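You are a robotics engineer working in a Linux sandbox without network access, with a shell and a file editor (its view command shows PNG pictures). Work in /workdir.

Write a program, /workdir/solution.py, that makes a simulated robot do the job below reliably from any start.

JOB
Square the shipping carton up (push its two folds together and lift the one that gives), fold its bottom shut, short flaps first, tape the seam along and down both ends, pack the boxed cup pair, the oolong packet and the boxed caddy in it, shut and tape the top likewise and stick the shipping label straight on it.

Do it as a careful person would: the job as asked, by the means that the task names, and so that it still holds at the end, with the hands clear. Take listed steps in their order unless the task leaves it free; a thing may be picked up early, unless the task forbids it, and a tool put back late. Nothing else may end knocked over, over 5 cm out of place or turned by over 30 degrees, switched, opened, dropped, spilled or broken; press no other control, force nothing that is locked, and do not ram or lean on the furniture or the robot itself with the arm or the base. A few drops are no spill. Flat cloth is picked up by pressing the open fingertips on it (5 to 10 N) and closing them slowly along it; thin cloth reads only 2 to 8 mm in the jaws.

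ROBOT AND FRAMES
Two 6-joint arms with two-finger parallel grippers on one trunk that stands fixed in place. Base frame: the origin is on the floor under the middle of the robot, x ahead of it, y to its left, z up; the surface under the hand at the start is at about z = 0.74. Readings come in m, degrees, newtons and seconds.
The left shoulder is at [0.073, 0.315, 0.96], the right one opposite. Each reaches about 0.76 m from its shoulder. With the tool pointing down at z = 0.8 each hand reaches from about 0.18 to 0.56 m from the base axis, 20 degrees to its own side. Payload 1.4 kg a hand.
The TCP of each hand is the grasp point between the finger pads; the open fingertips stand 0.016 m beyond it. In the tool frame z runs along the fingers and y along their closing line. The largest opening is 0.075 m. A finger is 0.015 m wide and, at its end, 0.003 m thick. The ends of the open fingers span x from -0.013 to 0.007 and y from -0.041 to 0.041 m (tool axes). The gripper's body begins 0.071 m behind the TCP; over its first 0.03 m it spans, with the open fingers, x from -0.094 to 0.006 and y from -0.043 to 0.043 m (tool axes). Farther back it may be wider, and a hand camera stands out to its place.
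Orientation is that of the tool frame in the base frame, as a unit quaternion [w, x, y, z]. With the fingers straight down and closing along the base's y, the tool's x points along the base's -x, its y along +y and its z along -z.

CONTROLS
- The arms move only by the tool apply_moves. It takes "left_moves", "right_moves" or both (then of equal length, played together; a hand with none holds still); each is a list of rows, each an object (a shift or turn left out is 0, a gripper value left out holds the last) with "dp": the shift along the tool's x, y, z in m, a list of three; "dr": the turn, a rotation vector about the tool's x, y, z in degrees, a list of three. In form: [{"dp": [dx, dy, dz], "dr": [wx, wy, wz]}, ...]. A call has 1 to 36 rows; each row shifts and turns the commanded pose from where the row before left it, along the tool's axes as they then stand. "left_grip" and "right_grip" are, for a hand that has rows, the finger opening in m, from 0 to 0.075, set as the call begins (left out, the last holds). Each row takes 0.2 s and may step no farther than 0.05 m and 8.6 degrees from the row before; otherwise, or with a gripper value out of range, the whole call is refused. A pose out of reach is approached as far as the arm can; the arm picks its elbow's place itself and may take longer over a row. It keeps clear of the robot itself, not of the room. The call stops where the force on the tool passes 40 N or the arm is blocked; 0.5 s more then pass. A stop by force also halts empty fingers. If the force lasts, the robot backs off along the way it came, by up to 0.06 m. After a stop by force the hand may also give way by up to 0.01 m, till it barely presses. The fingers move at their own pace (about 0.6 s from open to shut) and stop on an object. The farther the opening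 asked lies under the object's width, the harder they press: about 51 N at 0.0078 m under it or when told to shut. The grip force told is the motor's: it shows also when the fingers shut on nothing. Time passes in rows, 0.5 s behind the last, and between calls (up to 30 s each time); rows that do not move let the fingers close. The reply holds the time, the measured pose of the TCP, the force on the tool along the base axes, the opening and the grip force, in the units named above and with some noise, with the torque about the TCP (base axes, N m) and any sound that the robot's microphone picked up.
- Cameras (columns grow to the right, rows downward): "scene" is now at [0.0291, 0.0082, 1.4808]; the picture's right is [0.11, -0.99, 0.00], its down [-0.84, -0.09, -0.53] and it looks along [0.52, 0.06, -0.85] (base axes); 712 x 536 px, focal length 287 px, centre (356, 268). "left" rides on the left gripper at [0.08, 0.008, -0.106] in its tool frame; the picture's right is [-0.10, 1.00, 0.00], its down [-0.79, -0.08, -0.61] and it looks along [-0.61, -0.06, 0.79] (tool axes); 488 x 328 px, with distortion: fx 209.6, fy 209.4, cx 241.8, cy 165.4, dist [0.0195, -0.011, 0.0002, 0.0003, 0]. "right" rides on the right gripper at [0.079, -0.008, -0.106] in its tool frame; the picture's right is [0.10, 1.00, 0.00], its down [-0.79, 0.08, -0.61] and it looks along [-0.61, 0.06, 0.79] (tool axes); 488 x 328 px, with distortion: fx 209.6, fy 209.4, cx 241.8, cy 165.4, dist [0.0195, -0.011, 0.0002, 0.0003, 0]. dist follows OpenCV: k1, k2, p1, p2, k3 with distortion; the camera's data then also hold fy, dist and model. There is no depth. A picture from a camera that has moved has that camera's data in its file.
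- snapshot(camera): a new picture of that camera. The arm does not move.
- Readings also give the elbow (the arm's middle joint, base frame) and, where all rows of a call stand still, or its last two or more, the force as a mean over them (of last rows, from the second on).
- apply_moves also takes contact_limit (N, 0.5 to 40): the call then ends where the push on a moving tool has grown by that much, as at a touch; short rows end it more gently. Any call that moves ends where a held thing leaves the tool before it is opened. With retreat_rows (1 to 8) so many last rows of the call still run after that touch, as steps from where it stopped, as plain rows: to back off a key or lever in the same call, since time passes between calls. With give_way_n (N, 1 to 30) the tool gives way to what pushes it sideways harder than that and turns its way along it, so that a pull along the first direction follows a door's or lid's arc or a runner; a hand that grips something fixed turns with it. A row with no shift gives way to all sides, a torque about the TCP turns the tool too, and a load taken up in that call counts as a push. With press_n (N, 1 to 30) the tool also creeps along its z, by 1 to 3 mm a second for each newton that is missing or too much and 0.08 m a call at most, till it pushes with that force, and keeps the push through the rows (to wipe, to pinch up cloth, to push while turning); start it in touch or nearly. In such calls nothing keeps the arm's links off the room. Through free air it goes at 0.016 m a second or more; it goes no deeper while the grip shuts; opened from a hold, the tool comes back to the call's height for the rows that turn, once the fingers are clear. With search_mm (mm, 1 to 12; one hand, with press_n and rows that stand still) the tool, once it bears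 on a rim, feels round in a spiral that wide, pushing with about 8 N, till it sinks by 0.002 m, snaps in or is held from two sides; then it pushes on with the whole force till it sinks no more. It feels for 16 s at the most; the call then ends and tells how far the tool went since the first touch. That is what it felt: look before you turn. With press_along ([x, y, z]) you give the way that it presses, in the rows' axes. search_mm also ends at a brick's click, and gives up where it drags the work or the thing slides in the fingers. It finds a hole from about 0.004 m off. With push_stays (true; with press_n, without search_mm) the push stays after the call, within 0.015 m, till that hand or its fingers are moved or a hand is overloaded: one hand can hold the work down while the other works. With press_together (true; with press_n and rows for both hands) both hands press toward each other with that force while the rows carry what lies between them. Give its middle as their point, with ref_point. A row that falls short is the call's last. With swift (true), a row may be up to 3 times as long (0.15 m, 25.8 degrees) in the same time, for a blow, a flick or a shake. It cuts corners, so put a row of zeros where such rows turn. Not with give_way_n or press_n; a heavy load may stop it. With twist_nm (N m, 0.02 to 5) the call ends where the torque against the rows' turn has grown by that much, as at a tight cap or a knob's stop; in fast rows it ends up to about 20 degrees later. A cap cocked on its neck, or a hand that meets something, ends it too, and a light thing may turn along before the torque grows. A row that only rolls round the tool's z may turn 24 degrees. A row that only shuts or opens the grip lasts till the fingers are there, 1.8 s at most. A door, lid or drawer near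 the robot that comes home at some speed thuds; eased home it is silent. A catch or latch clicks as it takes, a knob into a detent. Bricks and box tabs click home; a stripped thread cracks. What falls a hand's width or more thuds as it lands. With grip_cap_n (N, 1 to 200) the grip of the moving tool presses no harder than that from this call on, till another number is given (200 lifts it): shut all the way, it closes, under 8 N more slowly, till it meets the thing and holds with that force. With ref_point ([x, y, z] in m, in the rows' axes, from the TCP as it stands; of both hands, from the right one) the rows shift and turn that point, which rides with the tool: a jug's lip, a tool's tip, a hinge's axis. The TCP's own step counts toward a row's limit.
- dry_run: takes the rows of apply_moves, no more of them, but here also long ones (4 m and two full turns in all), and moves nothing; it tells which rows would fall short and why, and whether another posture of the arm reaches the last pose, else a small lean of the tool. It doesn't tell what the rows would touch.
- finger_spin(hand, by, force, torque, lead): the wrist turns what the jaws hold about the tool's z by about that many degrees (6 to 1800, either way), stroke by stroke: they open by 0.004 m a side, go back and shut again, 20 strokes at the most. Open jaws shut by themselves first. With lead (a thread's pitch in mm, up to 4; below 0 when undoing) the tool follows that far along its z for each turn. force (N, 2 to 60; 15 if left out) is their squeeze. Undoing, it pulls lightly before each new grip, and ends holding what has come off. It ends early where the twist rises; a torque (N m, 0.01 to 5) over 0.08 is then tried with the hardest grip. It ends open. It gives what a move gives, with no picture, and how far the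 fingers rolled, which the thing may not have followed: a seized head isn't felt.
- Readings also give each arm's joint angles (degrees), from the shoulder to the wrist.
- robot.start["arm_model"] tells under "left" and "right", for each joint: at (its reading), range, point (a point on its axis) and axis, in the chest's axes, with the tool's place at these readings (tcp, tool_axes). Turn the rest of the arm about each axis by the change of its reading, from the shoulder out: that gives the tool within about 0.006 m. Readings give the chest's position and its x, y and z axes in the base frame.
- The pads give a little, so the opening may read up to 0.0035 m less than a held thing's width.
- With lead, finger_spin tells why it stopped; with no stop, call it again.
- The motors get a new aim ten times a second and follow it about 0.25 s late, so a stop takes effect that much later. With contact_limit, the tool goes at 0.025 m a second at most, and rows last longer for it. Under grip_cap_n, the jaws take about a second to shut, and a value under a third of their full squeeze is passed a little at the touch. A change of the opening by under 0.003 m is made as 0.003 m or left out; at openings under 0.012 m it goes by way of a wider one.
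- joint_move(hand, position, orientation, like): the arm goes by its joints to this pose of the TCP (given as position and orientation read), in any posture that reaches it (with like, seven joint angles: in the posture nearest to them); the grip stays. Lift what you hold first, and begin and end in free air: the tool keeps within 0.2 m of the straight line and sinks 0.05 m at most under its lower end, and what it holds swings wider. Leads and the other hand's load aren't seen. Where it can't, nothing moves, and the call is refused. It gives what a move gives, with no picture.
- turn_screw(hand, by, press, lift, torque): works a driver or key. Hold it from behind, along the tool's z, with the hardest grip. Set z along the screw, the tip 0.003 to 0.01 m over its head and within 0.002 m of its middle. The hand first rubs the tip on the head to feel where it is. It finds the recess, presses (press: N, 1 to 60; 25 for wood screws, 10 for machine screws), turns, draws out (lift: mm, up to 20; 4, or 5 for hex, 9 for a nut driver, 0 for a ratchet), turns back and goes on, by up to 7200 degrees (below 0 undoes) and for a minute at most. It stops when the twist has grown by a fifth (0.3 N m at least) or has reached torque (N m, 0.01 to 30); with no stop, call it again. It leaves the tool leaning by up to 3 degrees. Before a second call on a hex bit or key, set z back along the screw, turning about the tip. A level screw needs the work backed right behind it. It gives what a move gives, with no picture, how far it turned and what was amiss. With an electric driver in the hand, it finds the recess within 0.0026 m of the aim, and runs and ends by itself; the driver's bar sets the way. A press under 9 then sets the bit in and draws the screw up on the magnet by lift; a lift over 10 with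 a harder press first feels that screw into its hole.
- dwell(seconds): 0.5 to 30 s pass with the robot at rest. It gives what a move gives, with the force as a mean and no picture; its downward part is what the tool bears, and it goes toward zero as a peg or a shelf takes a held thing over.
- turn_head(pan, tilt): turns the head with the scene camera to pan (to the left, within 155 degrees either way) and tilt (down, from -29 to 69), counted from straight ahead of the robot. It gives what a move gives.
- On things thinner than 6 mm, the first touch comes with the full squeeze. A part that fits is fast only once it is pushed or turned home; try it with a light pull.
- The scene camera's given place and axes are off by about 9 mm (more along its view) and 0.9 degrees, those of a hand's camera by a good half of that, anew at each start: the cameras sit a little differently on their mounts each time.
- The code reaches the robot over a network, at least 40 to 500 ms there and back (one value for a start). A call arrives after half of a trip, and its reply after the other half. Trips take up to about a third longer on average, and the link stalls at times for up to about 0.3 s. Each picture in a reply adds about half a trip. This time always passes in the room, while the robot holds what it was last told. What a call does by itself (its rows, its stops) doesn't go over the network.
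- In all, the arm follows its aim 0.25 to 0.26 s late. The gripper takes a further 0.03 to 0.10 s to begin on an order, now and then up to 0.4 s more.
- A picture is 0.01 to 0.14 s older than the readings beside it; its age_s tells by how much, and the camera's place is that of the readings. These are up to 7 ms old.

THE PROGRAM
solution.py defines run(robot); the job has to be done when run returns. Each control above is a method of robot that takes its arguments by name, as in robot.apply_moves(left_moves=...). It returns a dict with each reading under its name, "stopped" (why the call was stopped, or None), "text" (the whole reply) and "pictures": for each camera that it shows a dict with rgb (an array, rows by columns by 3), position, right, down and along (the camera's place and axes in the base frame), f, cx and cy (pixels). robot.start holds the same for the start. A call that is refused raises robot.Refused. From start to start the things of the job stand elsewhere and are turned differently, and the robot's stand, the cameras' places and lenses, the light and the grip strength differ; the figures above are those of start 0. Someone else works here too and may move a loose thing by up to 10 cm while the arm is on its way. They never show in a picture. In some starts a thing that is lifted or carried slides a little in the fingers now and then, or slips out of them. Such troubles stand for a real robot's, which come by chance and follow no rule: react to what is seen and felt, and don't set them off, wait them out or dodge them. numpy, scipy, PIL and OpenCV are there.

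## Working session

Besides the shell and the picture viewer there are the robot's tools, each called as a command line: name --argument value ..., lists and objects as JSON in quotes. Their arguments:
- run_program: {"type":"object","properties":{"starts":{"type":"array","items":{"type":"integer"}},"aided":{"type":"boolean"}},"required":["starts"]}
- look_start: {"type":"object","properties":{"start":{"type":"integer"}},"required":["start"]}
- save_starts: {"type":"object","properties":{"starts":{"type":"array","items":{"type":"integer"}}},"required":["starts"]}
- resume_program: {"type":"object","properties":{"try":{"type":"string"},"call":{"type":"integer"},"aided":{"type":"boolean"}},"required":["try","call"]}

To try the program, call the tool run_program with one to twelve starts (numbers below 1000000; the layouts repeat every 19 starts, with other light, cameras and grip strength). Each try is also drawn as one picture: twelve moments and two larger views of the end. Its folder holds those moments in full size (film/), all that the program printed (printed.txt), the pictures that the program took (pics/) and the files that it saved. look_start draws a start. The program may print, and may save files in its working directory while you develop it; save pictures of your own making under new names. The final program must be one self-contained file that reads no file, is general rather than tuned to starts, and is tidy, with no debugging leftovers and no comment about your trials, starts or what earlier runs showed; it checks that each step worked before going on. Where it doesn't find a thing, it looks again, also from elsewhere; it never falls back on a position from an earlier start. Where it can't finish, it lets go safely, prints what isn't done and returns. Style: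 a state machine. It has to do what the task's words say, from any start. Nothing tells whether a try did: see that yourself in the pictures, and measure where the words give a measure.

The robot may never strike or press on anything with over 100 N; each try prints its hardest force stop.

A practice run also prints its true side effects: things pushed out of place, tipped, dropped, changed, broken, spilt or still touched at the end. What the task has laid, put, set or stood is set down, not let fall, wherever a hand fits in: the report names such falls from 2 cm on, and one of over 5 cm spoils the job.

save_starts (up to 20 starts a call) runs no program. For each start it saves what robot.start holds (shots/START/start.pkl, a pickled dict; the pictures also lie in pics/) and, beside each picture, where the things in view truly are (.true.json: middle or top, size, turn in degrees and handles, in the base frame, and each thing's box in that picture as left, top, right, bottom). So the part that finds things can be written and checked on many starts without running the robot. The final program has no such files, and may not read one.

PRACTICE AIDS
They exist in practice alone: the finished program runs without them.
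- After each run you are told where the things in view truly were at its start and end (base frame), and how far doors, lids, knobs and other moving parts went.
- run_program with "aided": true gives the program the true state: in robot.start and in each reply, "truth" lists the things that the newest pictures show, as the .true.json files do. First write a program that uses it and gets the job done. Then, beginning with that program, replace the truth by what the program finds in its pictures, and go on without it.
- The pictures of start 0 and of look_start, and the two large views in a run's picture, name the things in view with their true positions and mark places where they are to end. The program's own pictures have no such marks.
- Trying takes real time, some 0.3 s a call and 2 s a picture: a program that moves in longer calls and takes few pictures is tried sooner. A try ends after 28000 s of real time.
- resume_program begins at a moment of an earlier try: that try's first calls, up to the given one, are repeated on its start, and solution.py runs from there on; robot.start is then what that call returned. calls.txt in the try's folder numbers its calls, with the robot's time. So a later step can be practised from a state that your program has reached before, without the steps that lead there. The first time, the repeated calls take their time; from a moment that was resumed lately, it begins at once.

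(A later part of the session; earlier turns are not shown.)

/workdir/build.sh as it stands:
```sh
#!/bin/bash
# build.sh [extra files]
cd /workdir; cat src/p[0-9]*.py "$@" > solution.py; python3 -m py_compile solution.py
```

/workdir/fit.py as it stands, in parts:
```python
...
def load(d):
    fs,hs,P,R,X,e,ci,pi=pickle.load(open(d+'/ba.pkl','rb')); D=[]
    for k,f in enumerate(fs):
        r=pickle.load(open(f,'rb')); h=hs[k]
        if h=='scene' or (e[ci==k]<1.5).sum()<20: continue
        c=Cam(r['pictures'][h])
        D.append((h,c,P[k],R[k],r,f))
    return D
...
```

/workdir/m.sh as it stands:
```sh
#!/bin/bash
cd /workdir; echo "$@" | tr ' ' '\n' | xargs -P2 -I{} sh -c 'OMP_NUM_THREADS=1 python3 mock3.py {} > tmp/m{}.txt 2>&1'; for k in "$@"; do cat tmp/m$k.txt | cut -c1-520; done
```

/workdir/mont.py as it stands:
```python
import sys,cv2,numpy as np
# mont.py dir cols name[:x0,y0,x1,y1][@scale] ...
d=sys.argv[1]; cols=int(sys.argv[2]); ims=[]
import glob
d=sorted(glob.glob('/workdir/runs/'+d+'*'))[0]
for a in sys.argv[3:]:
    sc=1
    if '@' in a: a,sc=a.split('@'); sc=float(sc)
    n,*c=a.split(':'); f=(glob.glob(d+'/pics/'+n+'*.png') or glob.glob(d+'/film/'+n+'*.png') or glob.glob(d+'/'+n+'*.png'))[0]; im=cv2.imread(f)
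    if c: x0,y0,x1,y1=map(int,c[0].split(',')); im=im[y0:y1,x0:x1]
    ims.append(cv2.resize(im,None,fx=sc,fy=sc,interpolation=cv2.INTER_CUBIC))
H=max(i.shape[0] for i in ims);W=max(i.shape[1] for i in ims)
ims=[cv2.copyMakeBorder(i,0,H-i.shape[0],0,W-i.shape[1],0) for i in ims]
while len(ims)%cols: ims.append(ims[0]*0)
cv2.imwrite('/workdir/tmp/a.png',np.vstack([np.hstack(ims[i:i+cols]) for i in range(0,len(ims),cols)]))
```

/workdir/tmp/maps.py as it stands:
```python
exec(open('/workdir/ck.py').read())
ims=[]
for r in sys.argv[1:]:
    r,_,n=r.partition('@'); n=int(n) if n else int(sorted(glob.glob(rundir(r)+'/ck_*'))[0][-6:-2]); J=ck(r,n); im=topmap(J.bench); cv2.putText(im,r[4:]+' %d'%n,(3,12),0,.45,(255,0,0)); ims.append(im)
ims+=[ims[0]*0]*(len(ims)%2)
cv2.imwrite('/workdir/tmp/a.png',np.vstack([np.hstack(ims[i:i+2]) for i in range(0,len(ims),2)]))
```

run_program --starts '[10,11,14,15,16,18]' --aided true

```text
start 10: the program ran to its end; ended at 150 s after 54 calls; force stops 0; side effects: none; picture: runs/076_start10/film.png
truly, at the start (base frame, m): shipping carton middle [0.485, 0.075, 0.742], turned -90.0 degrees; boxed cup pair middle [0.584, 0.243, 0.759], turned -38.0 degrees; shipping carton inside top [0.443, 0.075, 0.813], turned -90.0 degrees; oolong packet middle [0.469, 0.321, 0.757], turned 71.0 degrees; boxed caddy middle [0.639, 0.344, 0.76], turned -95.0 degrees; shipping label middle [0.678, -0.335, 0.815], turned -90.0 degrees; shipping carton back bottom flap middle [0.401, -0.065, 0.751], turned to 0.0 degrees (shut 90.0, open 0.0); shipping carton front bottom flap middle [0.401, 0.075, 0.742], turned to 0.0 degrees (shut 90.0, open 0.0); shipping carton left bottom flap middle [0.405, 0.105, 0.748], turned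 to 0.0 degrees (shut 90.0, open 0.0); shipping carton back wall middle [0.485, -0.065, 0.751], turned to 178.0 degrees (shut 90.0, open 0.0); infuser basket middle [0.385, 0.6, 0.758], turned 90.0 degrees; millstone lid middle [0.395, 0.51, 0.752], turned 90.0 degrees; shipping carton left wall middle [0.485, 0.105, 0.748], turned to 2.0 degrees (shut 90.0, open 0.0); crank handle middle [0.385, 0.679, 0.77], turned 90.0 degrees; shipping carton back top flap middle [0.569, -0.065, 0.751], turned to 0.0 degrees (shut 90.0, open 0.0); parts holder middle [0.385, 0.725, 0.757], turned -90.0 degrees
truly, at the end (base frame, m): shipping carton middle [0.485, 0.075, 0.742], turned -90.0 degrees; boxed cup pair middle [0.584, 0.243, 0.759], turned -38.0 degrees; shipping carton inside top [0.443, 0.075, 0.813], turned -90.0 degrees; oolong packet middle [0.469, 0.321, 0.757], turned 71.0 degrees; boxed caddy middle [0.639, 0.344, 0.76], turned -95.0 degrees; shipping label middle [0.678, -0.335, 0.815], turned -90.0 degrees; tasting cup middle [0.29, -0.5, 0.754], turned 90.0 degrees; tasting cup middle [0.37, -0.5, 0.754], turned 90.0 degrees; tasting cup middle [0.29, -0.58, 0.754], turned 90.0 degrees; millstone lid middle [0.395, 0.51, 0.752], turned 90.0 degrees; tasting cup middle [0.37, -0.58, 0.754], turned 90.0 degrees; tasting cup middle [0.45, -0.5, 0.754], turned 90.0 degrees; infuser basket middle [0.385, 0.6, 0.758], turned 90.0 degrees; tasting cup middle [0.45, -0.58, 0.754], turned 90.0 degrees; red tape gun middle [0.479, -0.289, 0.769], turned 0.0 degrees; millstone bowl middle [0.525, 0.524, 0.771], turned -30.0 degrees
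truly, parts that move: shipping carton back bottom flap turns from 90 (shut) to 0 (open) degrees: 0 at the start, 0 to 0 on the way, 0 at the end; shipping carton front bottom flap turns from 90 (shut) to 0 (open) degrees: 0 at the start, 0 to 0 on the way, 0 at the end; shipping carton left bottom flap turns from 90 (shut) to 0 (open) degrees: 0 at the start, 0 to 0 on the way, 0 at the end; shipping carton back wall turns from 90 (shut) to 0 (open) degrees: 178 at the start, 178 to 178 on the way, 178 at the end; shipping carton left wall turns from 90 (shut) to 0 (open) degrees: 2 at the start, 2 to 2 on the way, 2 at the end; shipping carton back top flap turns from 90 (shut) to 0 (open) degrees: 0 at the start, 0 to 0 on the way, 0 at the end; shipping carton left top flap turns from 90 (shut) to 0 (open) degrees: 0 at the start, 0 to 0 on the way, 0 at the end; shipping carton front top flap turns from 90 (shut) to 0 (open) degrees: 0 at the start, 0 to 0 on the way, 0 at the end

start 11: the program ran to its end; ended at 150 s after 54 calls; force stops 0; side effects: none; picture: runs/076_start11/film.png
truly, at the start (base frame, m): shipping carton middle [0.373, 0.114, 0.742], turned -89.0 degrees; boxed cup pair middle [0.375, 0.379, 0.759], turned 131.0 degrees; shipping carton inside top [0.331, 0.113, 0.813], turned -89.0 degrees; oolong packet middle [0.569, 0.375, 0.757], turned -46.0 degrees; boxed caddy middle [0.366, 0.268, 0.76], turned -126.0 degrees; shipping label middle [0.583, -0.34, 0.815], turned -87.0 degrees; shipping carton back bottom flap middle [0.293, -0.028, 0.751], turned to 0.0 degrees (shut 90.0, open 0.0); shipping carton back wall middle [0.377, -0.026, 0.751], turned to 178.0 degrees (shut 90.0, open 0.0); shipping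 carton left bottom flap middle [0.293, 0.142, 0.748], turned to 0.0 degrees (shut 90.0, open 0.0); shipping carton front bottom flap middle [0.29, 0.112, 0.742], turned to 0.0 degrees (shut 90.0, open 0.0); shipping carton left wall middle [0.373, 0.144, 0.748], turned to 2.0 degrees (shut 90.0, open 0.0); shipping carton back top flap middle [0.46, -0.024, 0.751], turned to 0.0 degrees (shut 90.0, open 0.0); red tape gun middle [0.378, -0.23, 0.769], turned 1.0 degrees; shipping carton left top flap middle [0.453, 0.146, 0.748], turned to 0.0 degrees (shut 90.0, open 0.0); shipping carton front top flap middle [0.457, 0.116, 0.742], turned to 0.0 degrees (shut 90.0, open 0.0); millstone lid middle [0.295, 0.51, 0.752], turned 90.0 degrees
truly, at the end (base frame, m): boxed cup pair middle [0.375, 0.379, 0.759], turned 131.0 degrees; shipping carton inside top [0.331, 0.113, 0.813], turned -89.0 degrees; oolong packet middle [0.569, 0.375, 0.757], turned -46.0 degrees; boxed caddy middle [0.366, 0.268, 0.76], turned -126.0 degrees; shipping label middle [0.583, -0.34, 0.815], turned -87.0 degrees; tasting cup middle [0.19, -0.5, 0.754], turned 90.0 degrees; tasting cup middle [0.27, -0.5, 0.754], turned 90.0 degrees; millstone lid middle [0.295, 0.51, 0.752], turned 90.0 degrees; tasting cup middle [0.35, -0.5, 0.754], turned 90.0 degrees; tasting cup middle [0.19, -0.58, 0.754], turned 90.0 degrees; tasting cup middle [0.27, -0.58, 0.754], turned 90.0 degrees; infuser basket middle [0.285, 0.6, 0.758], turned 90.0 degrees; millstone bowl middle [0.425, 0.524, 0.771], turned -30.0 degrees; tasting cup middle [0.35, -0.58, 0.754], turned 90.0 degrees; red tape gun middle [0.378, -0.23, 0.769], turned 1.0 degrees; little teapot middle [0.439, -0.543, 0.765], turned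 -82.0 degrees
truly, parts that move: shipping carton back bottom flap turns from 90 (shut) to 0 (open) degrees: 0 at the start, 0 to 0 on the way, 0 at the end; shipping carton back wall turns from 90 (shut) to 0 (open) degrees: 178 at the start, 178 to 178 on the way, 178 at the end; shipping carton left bottom flap turns from 90 (shut) to 0 (open) degrees: 0 at the start, 0 to 0 on the way, 0 at the end; shipping carton front bottom flap turns from 90 (shut) to 0 (open) degrees: 0 at the start, 0 to 0 on the way, 0 at the end; shipping carton left wall turns from 90 (shut) to 0 (open) degrees: 2 at the start, 2 to 2 on the way, 2 at the end; shipping carton back top flap turns from 90 (shut) to 0 (open) degrees: 0 at the start, 0 to 0 on the way, 0 at the end; shipping carton left top flap turns from 90 (shut) to 0 (open) degrees: 0 at the start, 0 to 0 on the way, 0 at the end; shipping carton front top flap turns from 90 (shut) to 0 (open) degrees: 0 at the start, 0 to 0 on the way, 0 at the end

start 14: the program ran to its end; ended at 158 s after 53 calls; force stops 0; side effects: none; picture: runs/076_start14/film.png
truly, at the start (base frame, m): shipping carton middle [0.324, 0.212, 0.742], turned -60.0 degrees; boxed cup pair middle [0.287, 0.46, 0.759], turned -79.0 degrees; shipping carton inside top [0.287, 0.191, 0.813], turned -60.0 degrees; oolong packet middle [0.381, 0.47, 0.757], turned 79.0 degrees; boxed caddy middle [0.541, 0.418, 0.76], turned 18.0 degrees; shipping label middle [0.577, -0.243, 0.815], turned -89.0 degrees; shipping carton back bottom flap middle [0.321, 0.049, 0.751], turned to 0.0 degrees (shut 90.0, open 0.0); shipping carton back wall middle [0.394, 0.091, 0.751], turned to 178.0 degrees (shut 90.0, open 0.0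); shipping carton front bottom flap middle [0.251, 0.17, 0.742], turned to 0.0 degrees (shut 90.0, open 0.0); shipping carton left bottom flap middle [0.239, 0.198, 0.748], turned to 0.0 degrees (shut 90.0, open 0.0); shipping carton left wall middle [0.309, 0.238, 0.748], turned to 2.0 degrees (shut 90.0, open 0.0); shipping carton left top flap middle [0.378, 0.278, 0.748], turned to 0.0 degrees (shut 90.0, open 0.0); shipping carton back top flap middle [0.466, 0.133, 0.751], turned to 0.0 degrees (shut 90.0, open 0.0); shipping carton front top flap middle [0.396, 0.254, 0.742], turned to 0.0 degrees (shut 90.0, open 0.0); red tape gun middle [0.379, -0.19, 0.769], turned 0.0 degrees; millstone lid middle [0.295, 0.61, 0.752], turned 90.0 degrees
truly, at the end (base frame, m): boxed cup pair middle [0.287, 0.46, 0.759], turned -79.0 degrees; shipping carton inside top [0.287, 0.191, 0.813], turned -60.0 degrees; oolong packet middle [0.381, 0.47, 0.757], turned 79.0 degrees; boxed caddy middle [0.541, 0.418, 0.76], turned 18.0 degrees; shipping label middle [0.577, -0.243, 0.815], turned -89.0 degrees; tasting cup middle [0.19, -0.4, 0.754], turned 90.0 degrees; tasting cup middle [0.27, -0.4, 0.754], turned 90.0 degrees; tasting cup middle [0.19, -0.48, 0.754], turned 90.0 degrees; tasting cup middle [0.27, -0.48, 0.754], turned 90.0 degrees; tasting cup middle [0.35, -0.4, 0.754], turned 90.0 degrees; tasting cup middle [0.35, -0.48, 0.754], turned 90.0 degrees; shipping carton left wall middle [0.309, 0.238, 0.748], turned to 2.0 degrees (shut 90.0, open 0.0); shipping carton left top flap middle [0.378, 0.278, 0.748], turned to 0.0 degrees (shut 90.0, open 0.0); shipping carton left bottom flap middle [0.239, 0.198, 0.748], turned to 0.0 degrees (shut 90.0,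 open 0.0); millstone lid middle [0.295, 0.61, 0.752], turned 90.0 degrees; little teapot middle [0.439, -0.444, 0.765], turned -82.0 degrees
truly, parts that move: shipping carton back bottom flap turns from 90 (shut) to 0 (open) degrees: 0 at the start, 0 to 0 on the way, 0 at the end; shipping carton back wall turns from 90 (shut) to 0 (open) degrees: 178 at the start, 178 to 178 on the way, 178 at the end; shipping carton front bottom flap turns from 90 (shut) to 0 (open) degrees: 0 at the start, 0 to 0 on the way, 0 at the end; shipping carton left bottom flap turns from 90 (shut) to 0 (open) degrees: 0 at the start, 0 to 0 on the way, 0 at the end; shipping carton left wall turns from 90 (shut) to 0 (open) degrees: 2 at the start, 2 to 2 on the way, 2 at the end; shipping carton left top flap turns from 90 (shut) to 0 (open) degrees: 0 at the start, 0 to 0 on the way, 0 at the end; shipping carton back top flap turns from 90 (shut) to 0 (open) degrees: 0 at the start, 0 to 0 on the way, 0 at the end; shipping carton front top flap turns from 90 (shut) to 0 (open) degrees: 0 at the start, 0 to 0 on the way, 0 at the end

start 15: the program ran to its end; ended at 165 s after 53 calls; force stops 0; side effects: none; picture: runs/076_start15/film.png
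truly, at the start (base frame, m): shipping carton middle [0.402, 0.172, 0.742], turned -78.0 degrees; boxed cup pair middle [0.343, 0.381, 0.759], turned 157.0 degrees; shipping carton inside top [0.361, 0.163, 0.813], turned -78.0 degrees; oolong packet middle [0.322, 0.499, 0.757], turned -164.0 degrees; boxed caddy middle [0.521, 0.469, 0.76], turned -132.0 degrees; shipping label middle [0.633, -0.228, 0.815], turned -89.0 degrees; shipping carton back bottom flap middle [0.35, 0.017, 0.751], turned to 0.0 degrees (shut 90.0, open 0.0); shipping carton front bottom flap middle [0.32, 0.154, 0.742], turned to 0.0 degrees (shut 90.0, open 0.0); shipping carton back wall middle [0.432, 0.035, 0.751], turned to 178.0 degrees (shut 90.0, open 0.0); shipping carton left bottom flap middle [0.317, 0.184, 0.748], turned to 0.0 degrees (shut 90.0, open 0.0); shipping carton left wall middle [0.395, 0.201, 0.748], turned to 2.0 degrees (shut 90.0, open 0.0); shipping carton back top flap middle [0.513, 0.053, 0.751], turned to 0.0 degrees (shut 90.0, open 0.0); red tape gun middle [0.427, -0.182, 0.769], turned 2.0 degrees; shipping carton left top flap middle [0.473, 0.218, 0.748], turned to 0.0 degrees (shut 90.0, open 0.0); shipping carton front top flap middle [0.484, 0.19, 0.742], turned to 0.0 degrees (shut 90.0, open 0.0); millstone lid middle [0.345, 0.61, 0.752], turned 90.0 degrees
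truly, at the end (base frame, m): boxed cup pair middle [0.343, 0.381, 0.759], turned 157.0 degrees; shipping carton inside top [0.361, 0.163, 0.813], turned -78.0 degrees; oolong packet middle [0.322, 0.499, 0.757], turned -164.0 degrees; boxed caddy middle [0.521, 0.469, 0.76], turned -132.0 degrees; shipping label middle [0.633, -0.228, 0.815], turned -89.0 degrees; tasting cup middle [0.24, -0.4, 0.754], turned 90.0 degrees; tasting cup middle [0.24, -0.48, 0.754], turned 90.0 degrees; tasting cup middle [0.32, -0.4, 0.754], turned 90.0 degrees; tasting cup middle [0.32, -0.48, 0.754], turned 90.0 degrees; tasting cup middle [0.4, -0.4, 0.754], turned 90.0 degrees; tasting cup middle [0.4, -0.48, 0.754], turned 90.0 degrees; millstone lid middle [0.345, 0.61, 0.752], turned 90.0 degrees; shipping carton left bottom flap middle [0.317, 0.184, 0.748], turned to 0.0 degrees (shut 90.0, open 0.0); shipping carton left wall middle [0.395, 0.201, 0.748], turned to 2.0 degrees (shut 90.0, open 0.0); little teapot middle [0.489, -0.444, 0.765], turned -82.0 degrees; shipping carton front bottom flap middle [0.32, 0.154, 0.742], turned to 0.0 degrees (shut 90.0, open 0.0)
truly, parts that move: shipping carton back bottom flap turns from 90 (shut) to 0 (open) degrees: 0 at the start, 0 to 0 on the way, 0 at the end; shipping carton front bottom flap turns from 90 (shut) to 0 (open) degrees: 0 at the start, 0 to 0 on the way, 0 at the end; shipping carton back wall turns from 90 (shut) to 0 (open) degrees: 178 at the start, 178 to 178 on the way, 178 at the end; shipping carton left bottom flap turns from 90 (shut) to 0 (open) degrees: 0 at the start, 0 to 0 on the way, 0 at the end; shipping carton left wall turns from 90 (shut) to 0 (open) degrees: 2 at the start, 2 to 2 on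 the way, 2 at the end; shipping carton back top flap turns from 90 (shut) to 0 (open) degrees: 0 at the start, 0 to 0 on the way, 0 at the end; shipping carton left top flap turns from 90 (shut) to 0 (open) degrees: 0 at the start, 0 to 0 on the way, 0 at the end; shipping carton front top flap turns from 90 (shut) to 0 (open) degrees: 0 at the start, 0 to 0 on the way, 0 at the end

start 16: the program ran to its end; ended at 170 s after 54 calls; force stops 0; side effects: none; picture: runs/076_start16/film.png
truly, at the start (base frame, m): shipping carton middle [0.313, 0.048, 0.742], turned -106.0 degrees; boxed cup pair middle [0.254, 0.289, 0.759], turned 83.0 degrees; shipping carton inside top [0.273, 0.06, 0.813], turned -106.0 degrees; oolong packet middle [0.356, 0.345, 0.757], turned 108.0 degrees; boxed caddy middle [0.407, 0.223, 0.76], turned -2.0 degrees; shipping label middle [0.532, -0.317, 0.815], turned -94.0 degrees; shipping carton back wall middle [0.275, -0.087, 0.751], turned to 178.0 degrees (shut 90.0, open 0.0); shipping carton back bottom flap middle [0.195, -0.064, 0.751], turned to 0.0 degrees (shut 90.0, open 0.0); shipping carton front bottom flap middle [0.233, 0.071, 0.742], turned to 0.0 degrees (shut 90.0, open 0.0); shipping carton left wall middle [0.322, 0.077, 0.748], turned to 2.0 degrees (shut 90.0, open 0.0); shipping carton back top flap middle [0.356, -0.109, 0.751], turned to 0.0 degrees (shut 90.0, open 0.0); shipping carton left bottom flap middle [0.245, 0.099, 0.748], turned to 0.0 degrees (shut 90.0, open 0.0); shipping carton front top flap middle [0.394, 0.025, 0.742], turned to 0.0 degrees (shut 90.0, open 0.0); shipping carton left top flap middle [0.398, 0.055, 0.748], turned to 0.0 degrees (shut 90.0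, open 0.0); carton leaflet middle [0.551, 0.13, 0.886], turned -86.0 degrees; red tape gun middle [0.332, -0.294, 0.769], turned -1.0 degrees
truly, at the end (base frame, m): boxed cup pair middle [0.254, 0.289, 0.759], turned 83.0 degrees; shipping carton inside top [0.273, 0.06, 0.813], turned -106.0 degrees; oolong packet middle [0.356, 0.345, 0.757], turned 108.0 degrees; boxed caddy middle [0.407, 0.223, 0.76], turned -2.0 degrees; shipping label middle [0.532, -0.317, 0.815], turned -94.0 degrees; tasting cup middle [0.22, -0.5, 0.754], turned 90.0 degrees; millstone lid middle [0.245, 0.51, 0.752], turned 90.0 degrees; tasting cup middle [0.14, -0.5, 0.754], turned 90.0 degrees; tasting cup middle [0.3, -0.5, 0.754], turned 90.0 degrees; red tape gun middle [0.332, -0.294, 0.769], turned -1.0 degrees; millstone bowl middle [0.375, 0.524, 0.771], turned -30.0 degrees; tasting cup middle [0.22, -0.58, 0.754], turned 90.0 degrees; infuser basket middle [0.235, 0.6, 0.758], turned 90.0 degrees; tasting cup middle [0.14, -0.58, 0.754], turned 90.0 degrees; tasting cup middle [0.3, -0.58, 0.754], turned 90.0 degrees; little teapot middle [0.389, -0.544, 0.765], turned -82.0 degrees
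truly, parts that move: shipping carton back wall turns from 90 (shut) to 0 (open) degrees: 178 at the start, 178 to 178 on the way, 178 at the end; shipping carton back bottom flap turns from 90 (shut) to 0 (open) degrees: 0 at the start, 0 to 0 on the way, 0 at the end; shipping carton front bottom flap turns from 90 (shut) to 0 (open) degrees: 0 at the start, 0 to 0 on the way, 0 at the end; shipping carton left wall turns from 90 (shut) to 0 (open) degrees: 2 at the start, 2 to 2 on the way, 2 at the end; shipping carton back top flap turns from 90 (shut) to 0 (open) degrees: 0 at the start, 0 to 0 on the way, 0 at the end; shipping carton left bottom flap turns from 90 (shut) to 0 (open) degrees: 0 at the start, 0 to 0 on the way, 0 at the end; shipping carton front top flap turns from 90 (shut) to 0 (open) degrees: 0 at the start, 0 to 0 on the way, 0 at the end; shipping carton left top flap turns from 90 (shut) to 0 (open) degrees: 0 at the start, 0 to 0 on the way, 0 at the end

start 18: the program ran to its end; ended at 161 s after 53 calls; force stops 0; side effects: none; picture: runs/076_start18/film.png
truly, at the start (base frame, m): shipping carton middle [0.379, 0.051, 0.742], turned -82.0 degrees; boxed cup pair middle [0.408, 0.252, 0.759], turned -29.0 degrees; shipping carton inside top [0.337, 0.046, 0.813], turned -82.0 degrees; oolong packet middle [0.519, 0.371, 0.757], turned 176.0 degrees; boxed caddy middle [0.375, 0.407, 0.76], turned -20.0 degrees; shipping label middle [0.578, -0.335, 0.815], turned -90.0 degrees; shipping carton back bottom flap middle [0.314, -0.099, 0.751], turned to 0.0 degrees (shut 90.0, open 0.0); shipping carton front bottom flap middle [0.296, 0.04, 0.742], turned to 0.0 degrees (shut 90.0, open 0.0); shipping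 carton left bottom flap middle [0.296, 0.07, 0.748], turned to 0.0 degrees (shut 90.0, open 0.0); shipping carton back wall middle [0.398, -0.088, 0.751], turned to 178.0 degrees (shut 90.0, open 0.0); shipping carton left wall middle [0.375, 0.081, 0.748], turned to 2.0 degrees (shut 90.0, open 0.0); shipping carton back top flap middle [0.481, -0.077, 0.751], turned to 0.0 degrees (shut 90.0, open 0.0); shipping carton front top flap middle [0.462, 0.062, 0.742], turned to 0.0 degrees (shut 90.0, open 0.0); shipping carton left top flap middle [0.455, 0.091, 0.748], turned to 0.0 degrees (shut 90.0, open 0.0); red tape gun middle [0.381, -0.252, 0.769], turned 1.0 degrees; millstone lid middle [0.295, 0.51, 0.752], turned 90.0 degrees
truly, at the end (base frame, m): shipping carton middle [0.379, 0.051, 0.742], turned -82.0 degrees; boxed cup pair middle [0.408, 0.252, 0.759], turned -29.0 degrees; shipping carton inside top [0.337, 0.046, 0.813], turned -82.0 degrees; oolong packet middle [0.519, 0.371, 0.757], turned 176.0 degrees; boxed caddy middle [0.375, 0.407, 0.76], turned -20.0 degrees; shipping label middle [0.578, -0.335, 0.815], turned -90.0 degrees; tasting cup middle [0.19, -0.5, 0.754], turned 90.0 degrees; tasting cup middle [0.27, -0.5, 0.754], turned 90.0 degrees; millstone lid middle [0.295, 0.51, 0.752], turned 90.0 degrees; tasting cup middle [0.19, -0.58, 0.754], turned 90.0 degrees; tasting cup middle [0.35, -0.5, 0.754], turned 90.0 degrees; tasting cup middle [0.27, -0.58, 0.754], turned 90.0 degrees; infuser basket middle [0.285, 0.6, 0.758], turned 90.0 degrees; millstone bowl middle [0.425, 0.524, 0.771], turned -30.0 degrees; tasting cup middle [0.35, -0.58, 0.754], turned 90.0 degrees; red tape gun middle [0.381, -0.252, 0.769], turned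 1.0 degrees
truly, parts that move: shipping carton back bottom flap turns from 90 (shut) to 0 (open) degrees: 0 at the start, 0 to 0 on the way, 0 at the end; shipping carton front bottom flap turns from 90 (shut) to 0 (open) degrees: 0 at the start, 0 to 0 on the way, 0 at the end; shipping carton left bottom flap turns from 90 (shut) to 0 (open) degrees: 0 at the start, 0 to 0 on the way, 0 at the end; shipping carton back wall turns from 90 (shut) to 0 (open) degrees: 178 at the start, 178 to 178 on the way, 178 at the end; shipping carton left wall turns from 90 (shut) to 0 (open) degrees: 2 at the start, 2 to 2 on the way, 2 at the end; shipping carton back top flap turns from 90 (shut) to 0 (open) degrees: 0 at the start, 0 to 0 on the way, 0 at the end; shipping carton front top flap turns from 90 (shut) to 0 (open) degrees: 0 at the start, 0 to 0 on the way, 0 at the end; shipping carton left top flap turns from 90 (shut) to 0 (open) degrees: 0 at the start, 0 to 0 on the way, 0 at the end
```

```bash
cd /workdir; for k in 10 11 14 15 16 18; do echo "$k 076_start$k" >> maps.txt; done; ./build.sh; ./m.sh 10 11 14 15 16 18; python3 tmp/maps.py 076_start10 076_start11 076_start14 076_start15 076_start16 076_start18; grep -h gauge runs/076*/log.txt
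```

```text
10 [gun 45,-40,-43] [air] [ket] > [ket] sq(41,10,8)1.1 gr(39,17,8)1.3 fo(42,10,8)1.3 > ta(45,-8,55)1.2 > gr(51,-5,10)1.3 gr(51,-5,10)1.3 pa(39,13,0)0.8 pa(39,13,0)0.8 pa(39,13,0)0.3 [ddy] pa(39,13,0)0.8 > fo(42,12,8)1.3 > ta(45,-9,55)1.3 > la(45,-6,5)1.3 [gun 62,-35,-1] | 491 calls 21s pack/roll/r/carton:-26
11 [gun 42,-40,-43] [air] [ket] [ddy] > [ddy] sq(41,10,0)1.0 gr(40,17,0)1.0 [ddy] > fo(38,10,8)1.3 > ta(41,-8,50)1.0 > gr(36,9,0)1.3 gr(38,12,0)1.3 pa(41,12,-10)1.0 pa(41,12,-10)1.0 pa(41,12,-10)1.0 > fo(41,12,8)1.3 > ta(39,-9,45)1.2 > la(39,-2,5)1.3 [gun 51,-28,1] | 516 calls 19s fold_b/approach/r/room:-20 fold_b/roll/r/room:-20
14 [gun 45,-29,-36] > sq(30,-2,0)-0.4 gr(30,5,0)1.1 fo(38,3,-8)1.3 > ta(39,0,55)0.1 > gr(38,1,-10)1.3 [ket] gr(42,19,10)1.0 pa(42,19,0)1.0 pa(42,19,0)1.0 pa(42,19,0)0.3 [ddy] pa(42,19,0)1.0 > fo(39,13,8)1.2 > ta(41,-3,55)0.9 FAIL there is no free way for the arm tape_top/tape_seam/travel/travel | 364 calls 25s square/slide/l/body:-14 square/slide/r/room:-13 square/meet_fol/r/room:-14 square/squeeze/r/room:-14 pack/roll/r/carton:-16
15 [gun 47,-31,-36] [air] [ket] sq(41,10,12)-0.4 gr(39,18,12)1.0 fo(36,1,-8)1.3 > ta(41,0,60)0.6 > gr(39,0,-10)1.3 gr(36,19,10)1.2 pa(39,15,-10)1.0 pa(39,15,-10)1.0 pa(39,15,-10)1.0 > fo(42,13,8)1.3 > ta(41,-2,55)1.0 FAIL there is no free way for the arm tape_top/tape_seam/travel/travel | 351 calls 19s square/approach/r/room:-3 square/meet_fol/r/room:-9 square/squeeze/r/room:-5 pack/roll/r/carton:-37
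16 [gun 43,-30,-85] [air] [ket] [ddy] > FAIL there is no room for this work square/prepare/prepare | 68 calls 4s square/take/r/body:-2 square/slide/r/body:-14
18 [gun 42,-41,-43] [air] [ddy] > sq(38,9,8)1.1 gr(36,16,8)1.0 fo(38,10,8)1.3 > ta(39,-6,50)0.8 > gr(36,7,0)1.3 gr(36,10,0)1.3 > pa(36,10,-10)0.3 [air] pa(36,10,-10)0.9 pa(36,10,-10)0.3 [ket] pa(36,10,-10)0.9 pa(36,10,-10)0.9 > fo(38,10,8)1.3 > ta(39,-9,45)1.1 > la(39,-5,5)1.3 [gun 52,-30,2] | 497 calls 24s 
53 t136 gauge [0 -7 0] -0.5 offsets [-0.2 -0.3 -0.3 -3.8 -2.9  1.5] [ 0.3  0.3 -0.1  0.5  2.3 -2.1] rest [452 -398 769] -43
53 t136 gauge [-12 -0 0] -0.0 offsets [-0.3  0.4  0.3  2.5 -2.5 -4.8] [-0.   0.2  0.1  2.6 -0.1 -0.4] rest [422 -398 769] -43
52 t141 gauge [-10 4 0] 0.3 offsets [-0.4 -0.2  0.4  5.4 -0.4  0.6] [ 0.2  0.2  0.1  0.3 -1.3  2.9] rest [455 -292 769] -36
52 t148 gauge [-10 -0 0] 0.1 offsets [-0.4  0.3  0.1  1.9 -1.1  0.8] [-0.   0.4  0.   0.2 -0.4  0.5] rest [470 -307 769] -36
53 t158 gauge [-3 2 0] 0.1 offsets [-0.2  0.1 -0.2  1.4  0.3  0.8] [ 0.  -0.  -0.  -1.4 -0.7 -3.4] rest [434 -304 769] -85
52 t146 gauge [-8 1 0] 0.1 offsets [-0.4 -0.1  0.4  1.8 -1.3 -0.6] [ 0.   0.2  0.3 -2.1 -0.7  3.8] rest [422 -413 769] -43
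```

View /workdir/tmp/a.png

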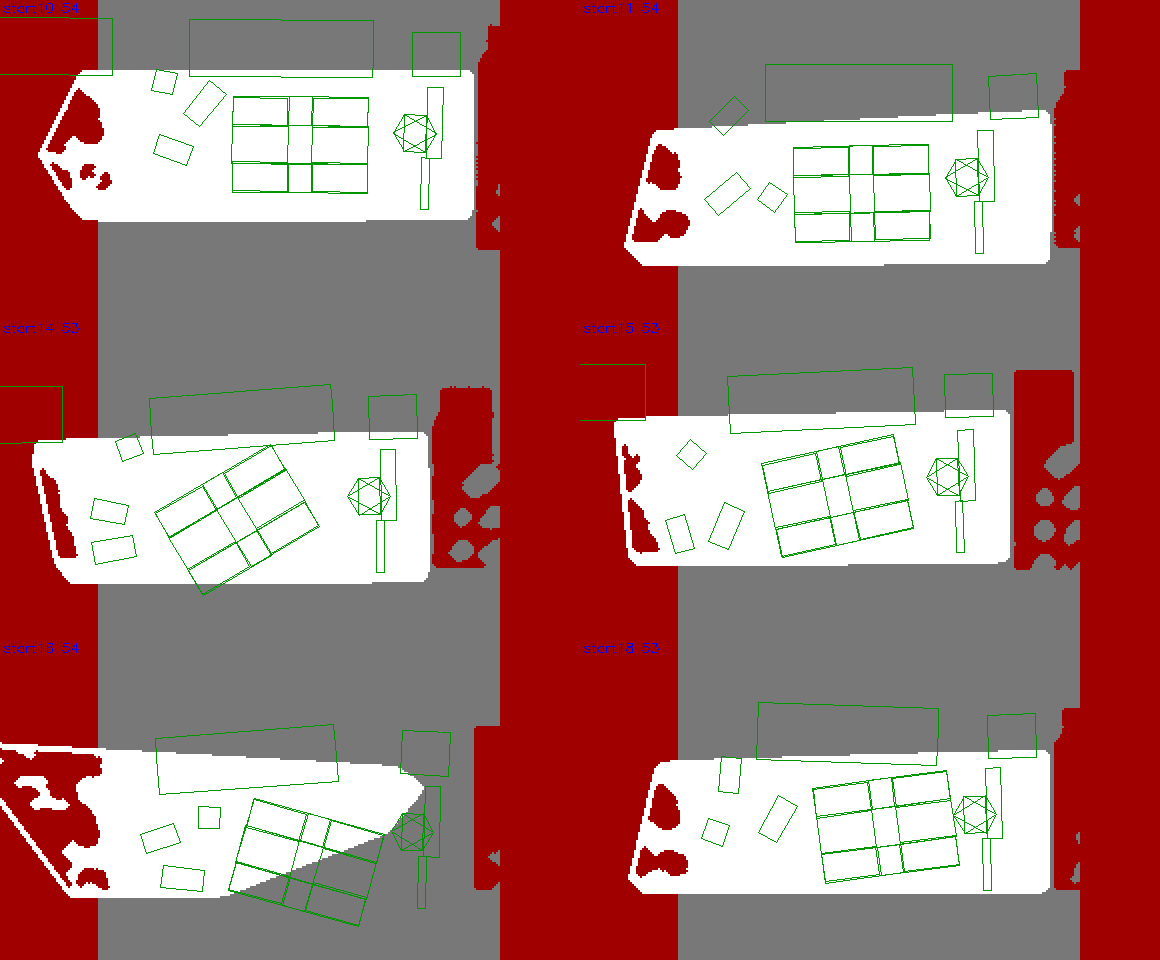

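```bash
cd /workdir; cat ck.py; python3 - <<'E'
import cv2,glob,numpy as np
ims=[]
for r in ('076_start16','071_start12','076_start14','071_start6'):
    f=sorted(glob.glob('runs/%s/pics/*scene.png'%r)); print(f[:3]); ims.append(cv2.imread(f[1] if len(f)>1 else f[0])[100:500])
cv2.imwrite('tmp/a.png',np.vstack([np.hstack(ims[:2]),np.hstack(ims[2:])]))
E
```

```text
exec(open('/workdir/load.py').read())
__name__='__main__'
exec(compile(open('/workdir/src/x_dev.py').read(),'x_dev','exec'))
def rundir(r): return sorted(glob.glob('/workdir/runs/'+r+'*'))[0]
def ck(r,n):
    J=Dev.__new__(Dev); J.__dict__,g=loads(open(rundir(r)+'/ck_%04d.z'%n,'rb').read()); return J
def fitfile(r,n,tag='carton'):
    d=rundir(r); (thing,views,spread,others,reach),T,g=loads(open(glob.glob(d+'/fit_%04d_%s.z'%(n,tag))[0],'rb').read())
    for v in views:
        v.rgb=picture(d,v.call,v.name); v.hidden=np.unpackbits(v.hidden)[:v.rgb.shape[0]*v.rgb.shape[1]].reshape(v.rgb.shape[:2])>0
    return thing,views,spread,others,reach,T,g
def picture(d,call,name):
    L=[l.split() for l in open(d+'/calls.txt')]; P=sorted(glob.glob(d+'/pics/*.png'),key=lambda f:int(os.path.basename(f).split('_')[0]))
    S=[int(l[0]) for l in L if l[3]=='snapshot']; f=P[len(P)-len(S)+S.index(call)]; assert name in f,(f,name)
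    return cv2.imread(f)[:,:,::-1].copy()
def explain(J,needs):
    room=J.bench.room('carton',*GOODS)
    for nd in needs:
        if isinstance(nd,dict):
            o=''
            for h,p in nd.items():
                q,m=J.arms[h].ik(p); B=np.vstack(J.arms[h].ball_groups(q,.03)); G=[room.gap(b[None]) for b in B]; o+=' %s joint %.0f room %.0f ball %d at %s body %.0f;'%(h,m,min(G)*1000,np.argmin(G),mm(B[np.argmin(G),:3]),BODY.gap(B[5:])*1000)
            print(o)
        elif isinstance(nd,np.ndarray): print(' balls',round(room.gap(nd)*1000))
        elif not isinstance(nd,Thing): print(' num %.2f'%nd)
def topmap(B,sc=2):
    im=np.dstack([np.where(B.inside>0,255,120)]*3).astype(np.uint8); im[B.free==0]=(0,0,160); im=cv2.resize(im,None,fx=sc,fy=sc,interpolation=0)
    for b in B.room().boxes[1:]:
        c=((corners(b)[:,:2]-MAP_CORNER)/CELL+.5)[:,::-1]*sc; cv2.polylines(im,[cv2.convexHull(c.astype(np.int32))],True,(0,150,0),1)
    return im[::-1,::-1][30*sc:-50*sc,50*sc:-60*sc].copy()
['runs/076_start16/pics/000_scene.png', 'runs/076_start16/pics/003_scene.png']
['runs/071_start12/pics/000_scene.png', 'runs/071_start12/pics/002_scene.png', 'runs/071_start12/pics/073_scene.png']
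['runs/076_start14/pics/000_scene.png', 'runs/076_start14/pics/003_scene.png']
['runs/071_start6/pics/000_scene.png', 'runs/071_start6/pics/002_scene.png', 'runs/071_start6/pics/073_scene.png']
```

View /workdir/tmp/a.png

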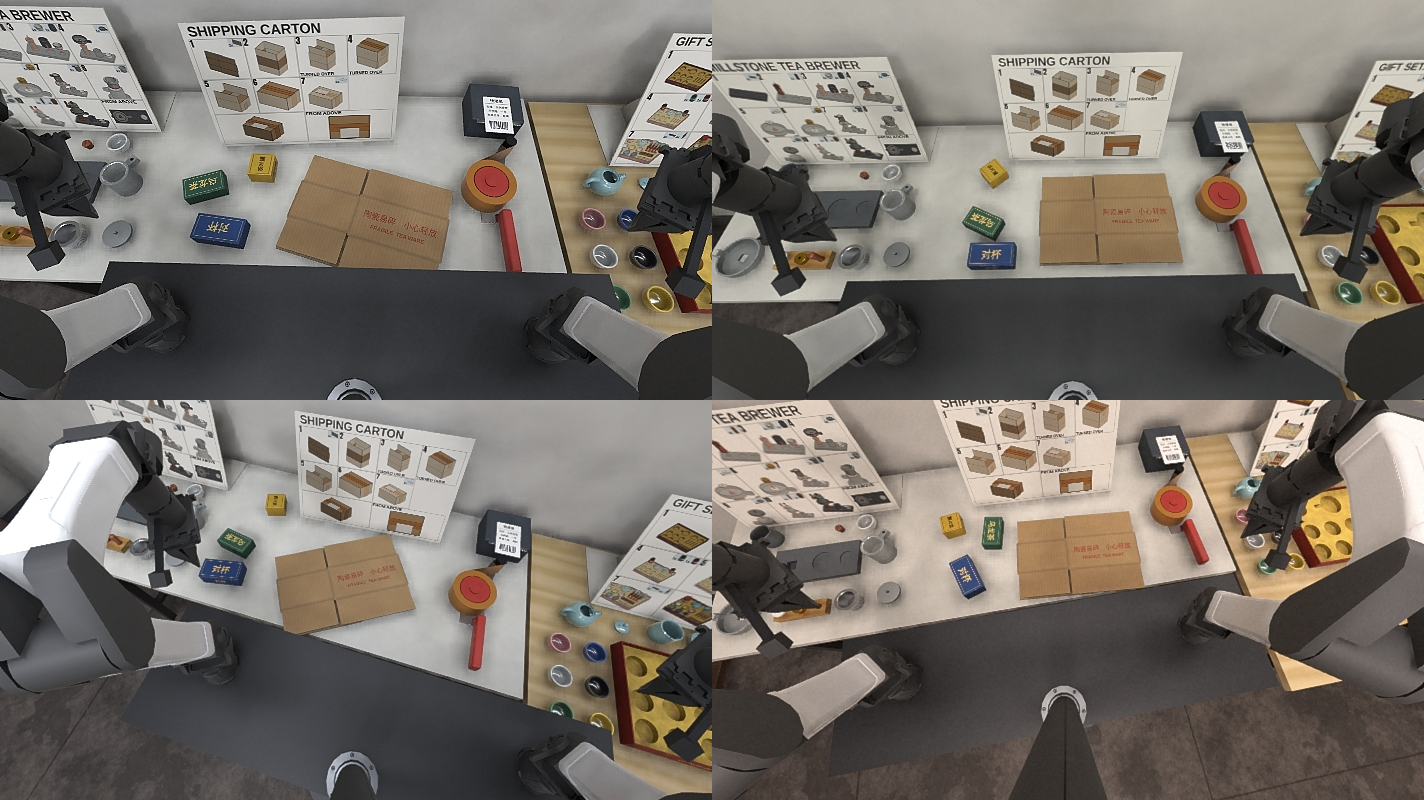

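```bash
cd /workdir; python3 - <<'E'
import json,glob
seen={}
for f in glob.glob('shots/*/pics/*.true.json'):
    d=json.load(open(f)); d=d['things'] if isinstance(d,dict) and 'things' in d else d
    for t in d:
        if 'carton ' not in t['name'] or 'leaflet' in t['name']: seen.setdefault(t['name'],(t.get('centre'),t.get('size')))
for k,v in seen.items(): print(k,v)
E
ls runs/076_start14/pics | tr '\n' ' '; python3 mont.py 076_start14 3 030 034 038 042 046 050
```

```text
shipping carton ([0.331, 0.196, 0.742], [0.2, 0.096, 0.004])
boxed cup pair ([0.276, 0.435, 0.759], [0.104, 0.054, 0.038])
oolong packet ([0.476, 0.343, 0.757], [0.088, 0.05, 0.034])
boxed caddy ([0.454, 0.524, 0.76], [0.054, 0.054, 0.04])
infuser basket ([0.285, 0.7, 0.758], [0.057, 0.057, 0.037])
millstone lid ([0.295, 0.61, 0.752], [0.058, 0.058, 0.024])
crank handle ([0.285, 0.779, 0.77], [0.015, 0.015, 0.053])
millstone bowl ([0.425, 0.624, 0.771], [0.083, 0.06, 0.062])
red tape gun ([0.379, -0.154, 0.769], [0.307, 0.125, 0.058])
shipping label ([0.578, -0.268, 0.815], [0.062, 0.1, 0.0])
carton leaflet ([0.587, 0.202, 0.886], [0.42, 0.131, 0.292])
parts holder ([0.335, 0.625, 0.757], [0.124, 0.04, 0.034])
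brewer base ([0.365, 0.605, 0.749], [0.22, 0.1, 0.018])
lid knob ([0.465, 0.56, 0.75], [0.02, 0.02, 0.02])
brewer cup ([0.465, 0.48, 0.754], [0.048, 0.048, 0.028])
000_left.json 000_left.png 000_right.json 000_right.png 000_scene.json 000_scene.png 003_scene.json 003_scene.png 006_left.json 006_left.png 008_left.json 008_left.png 011_left.json 011_left.png 013_left.json 013_left.png 016_left.json 016_left.png 019_left.json 019_left.png 021_left.json 021_left.png 024_left.json 024_left.png 027_left.json 027_left.png 029_left.json 029_left.png 032_left.json 032_left.png 035_left.json 035_left.png 040_right.json 040_right.png 042_right.json 042_right.png 045_right.json 045_right.png 048_right.json 048_right.png 051_right.json 051_right.png 053_right.json 053_right.png 056_right.json 056_right.png 058_right.json 058_right.png 061_right.json 061_right.png 063_right.json 063_right.png 066_right.json 066_right.png 068_right.json 068_right.png Traceback (most recent call last):
  File "/workdir/mont.py", line 9, in <module>
    n,*c=a.split(':'); f=(glob.glob(d+'/pics/'+n+'*.png') or glob.glob(d+'/film/'+n+'*.png') or glob.glob(d+'/'+n+'*.png'))[0]; im=cv2.imread(f)
                         ~~~~~~~~~~~~~~~~~~~~~~~~~~~~~~~~~~~~~~~~~~~~~~~~~~~~~~~~~~~~~~~~~~~~~~~~~~~~~~~~~~~~~~~~~~~~~~~~~~^^^
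IndexError: list index out of range
```

View /workdir/tmp/a.png

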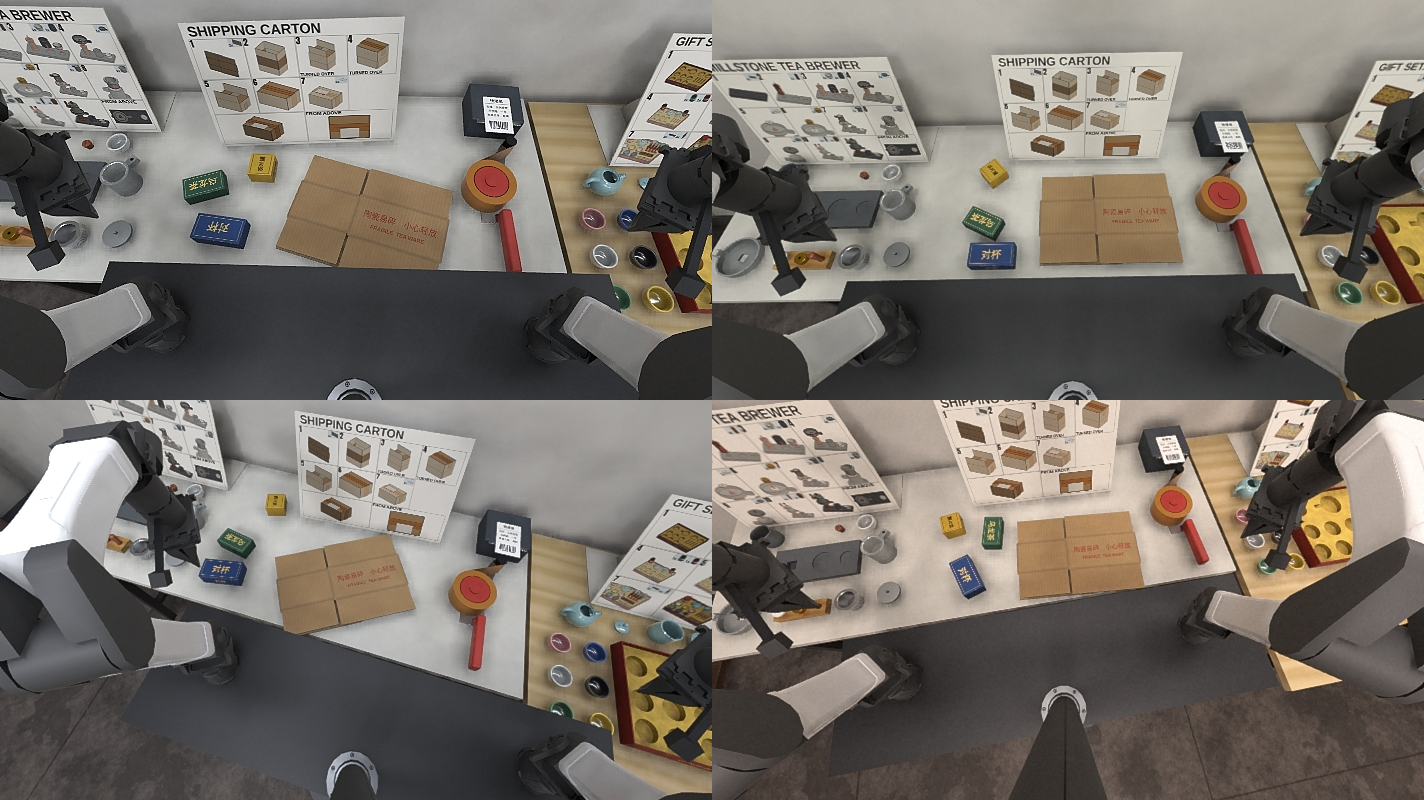

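```bash
cd /workdir; python3 mont.py 076_start14 3 045 048 053 058 063 066
```

```text
(no output)
```

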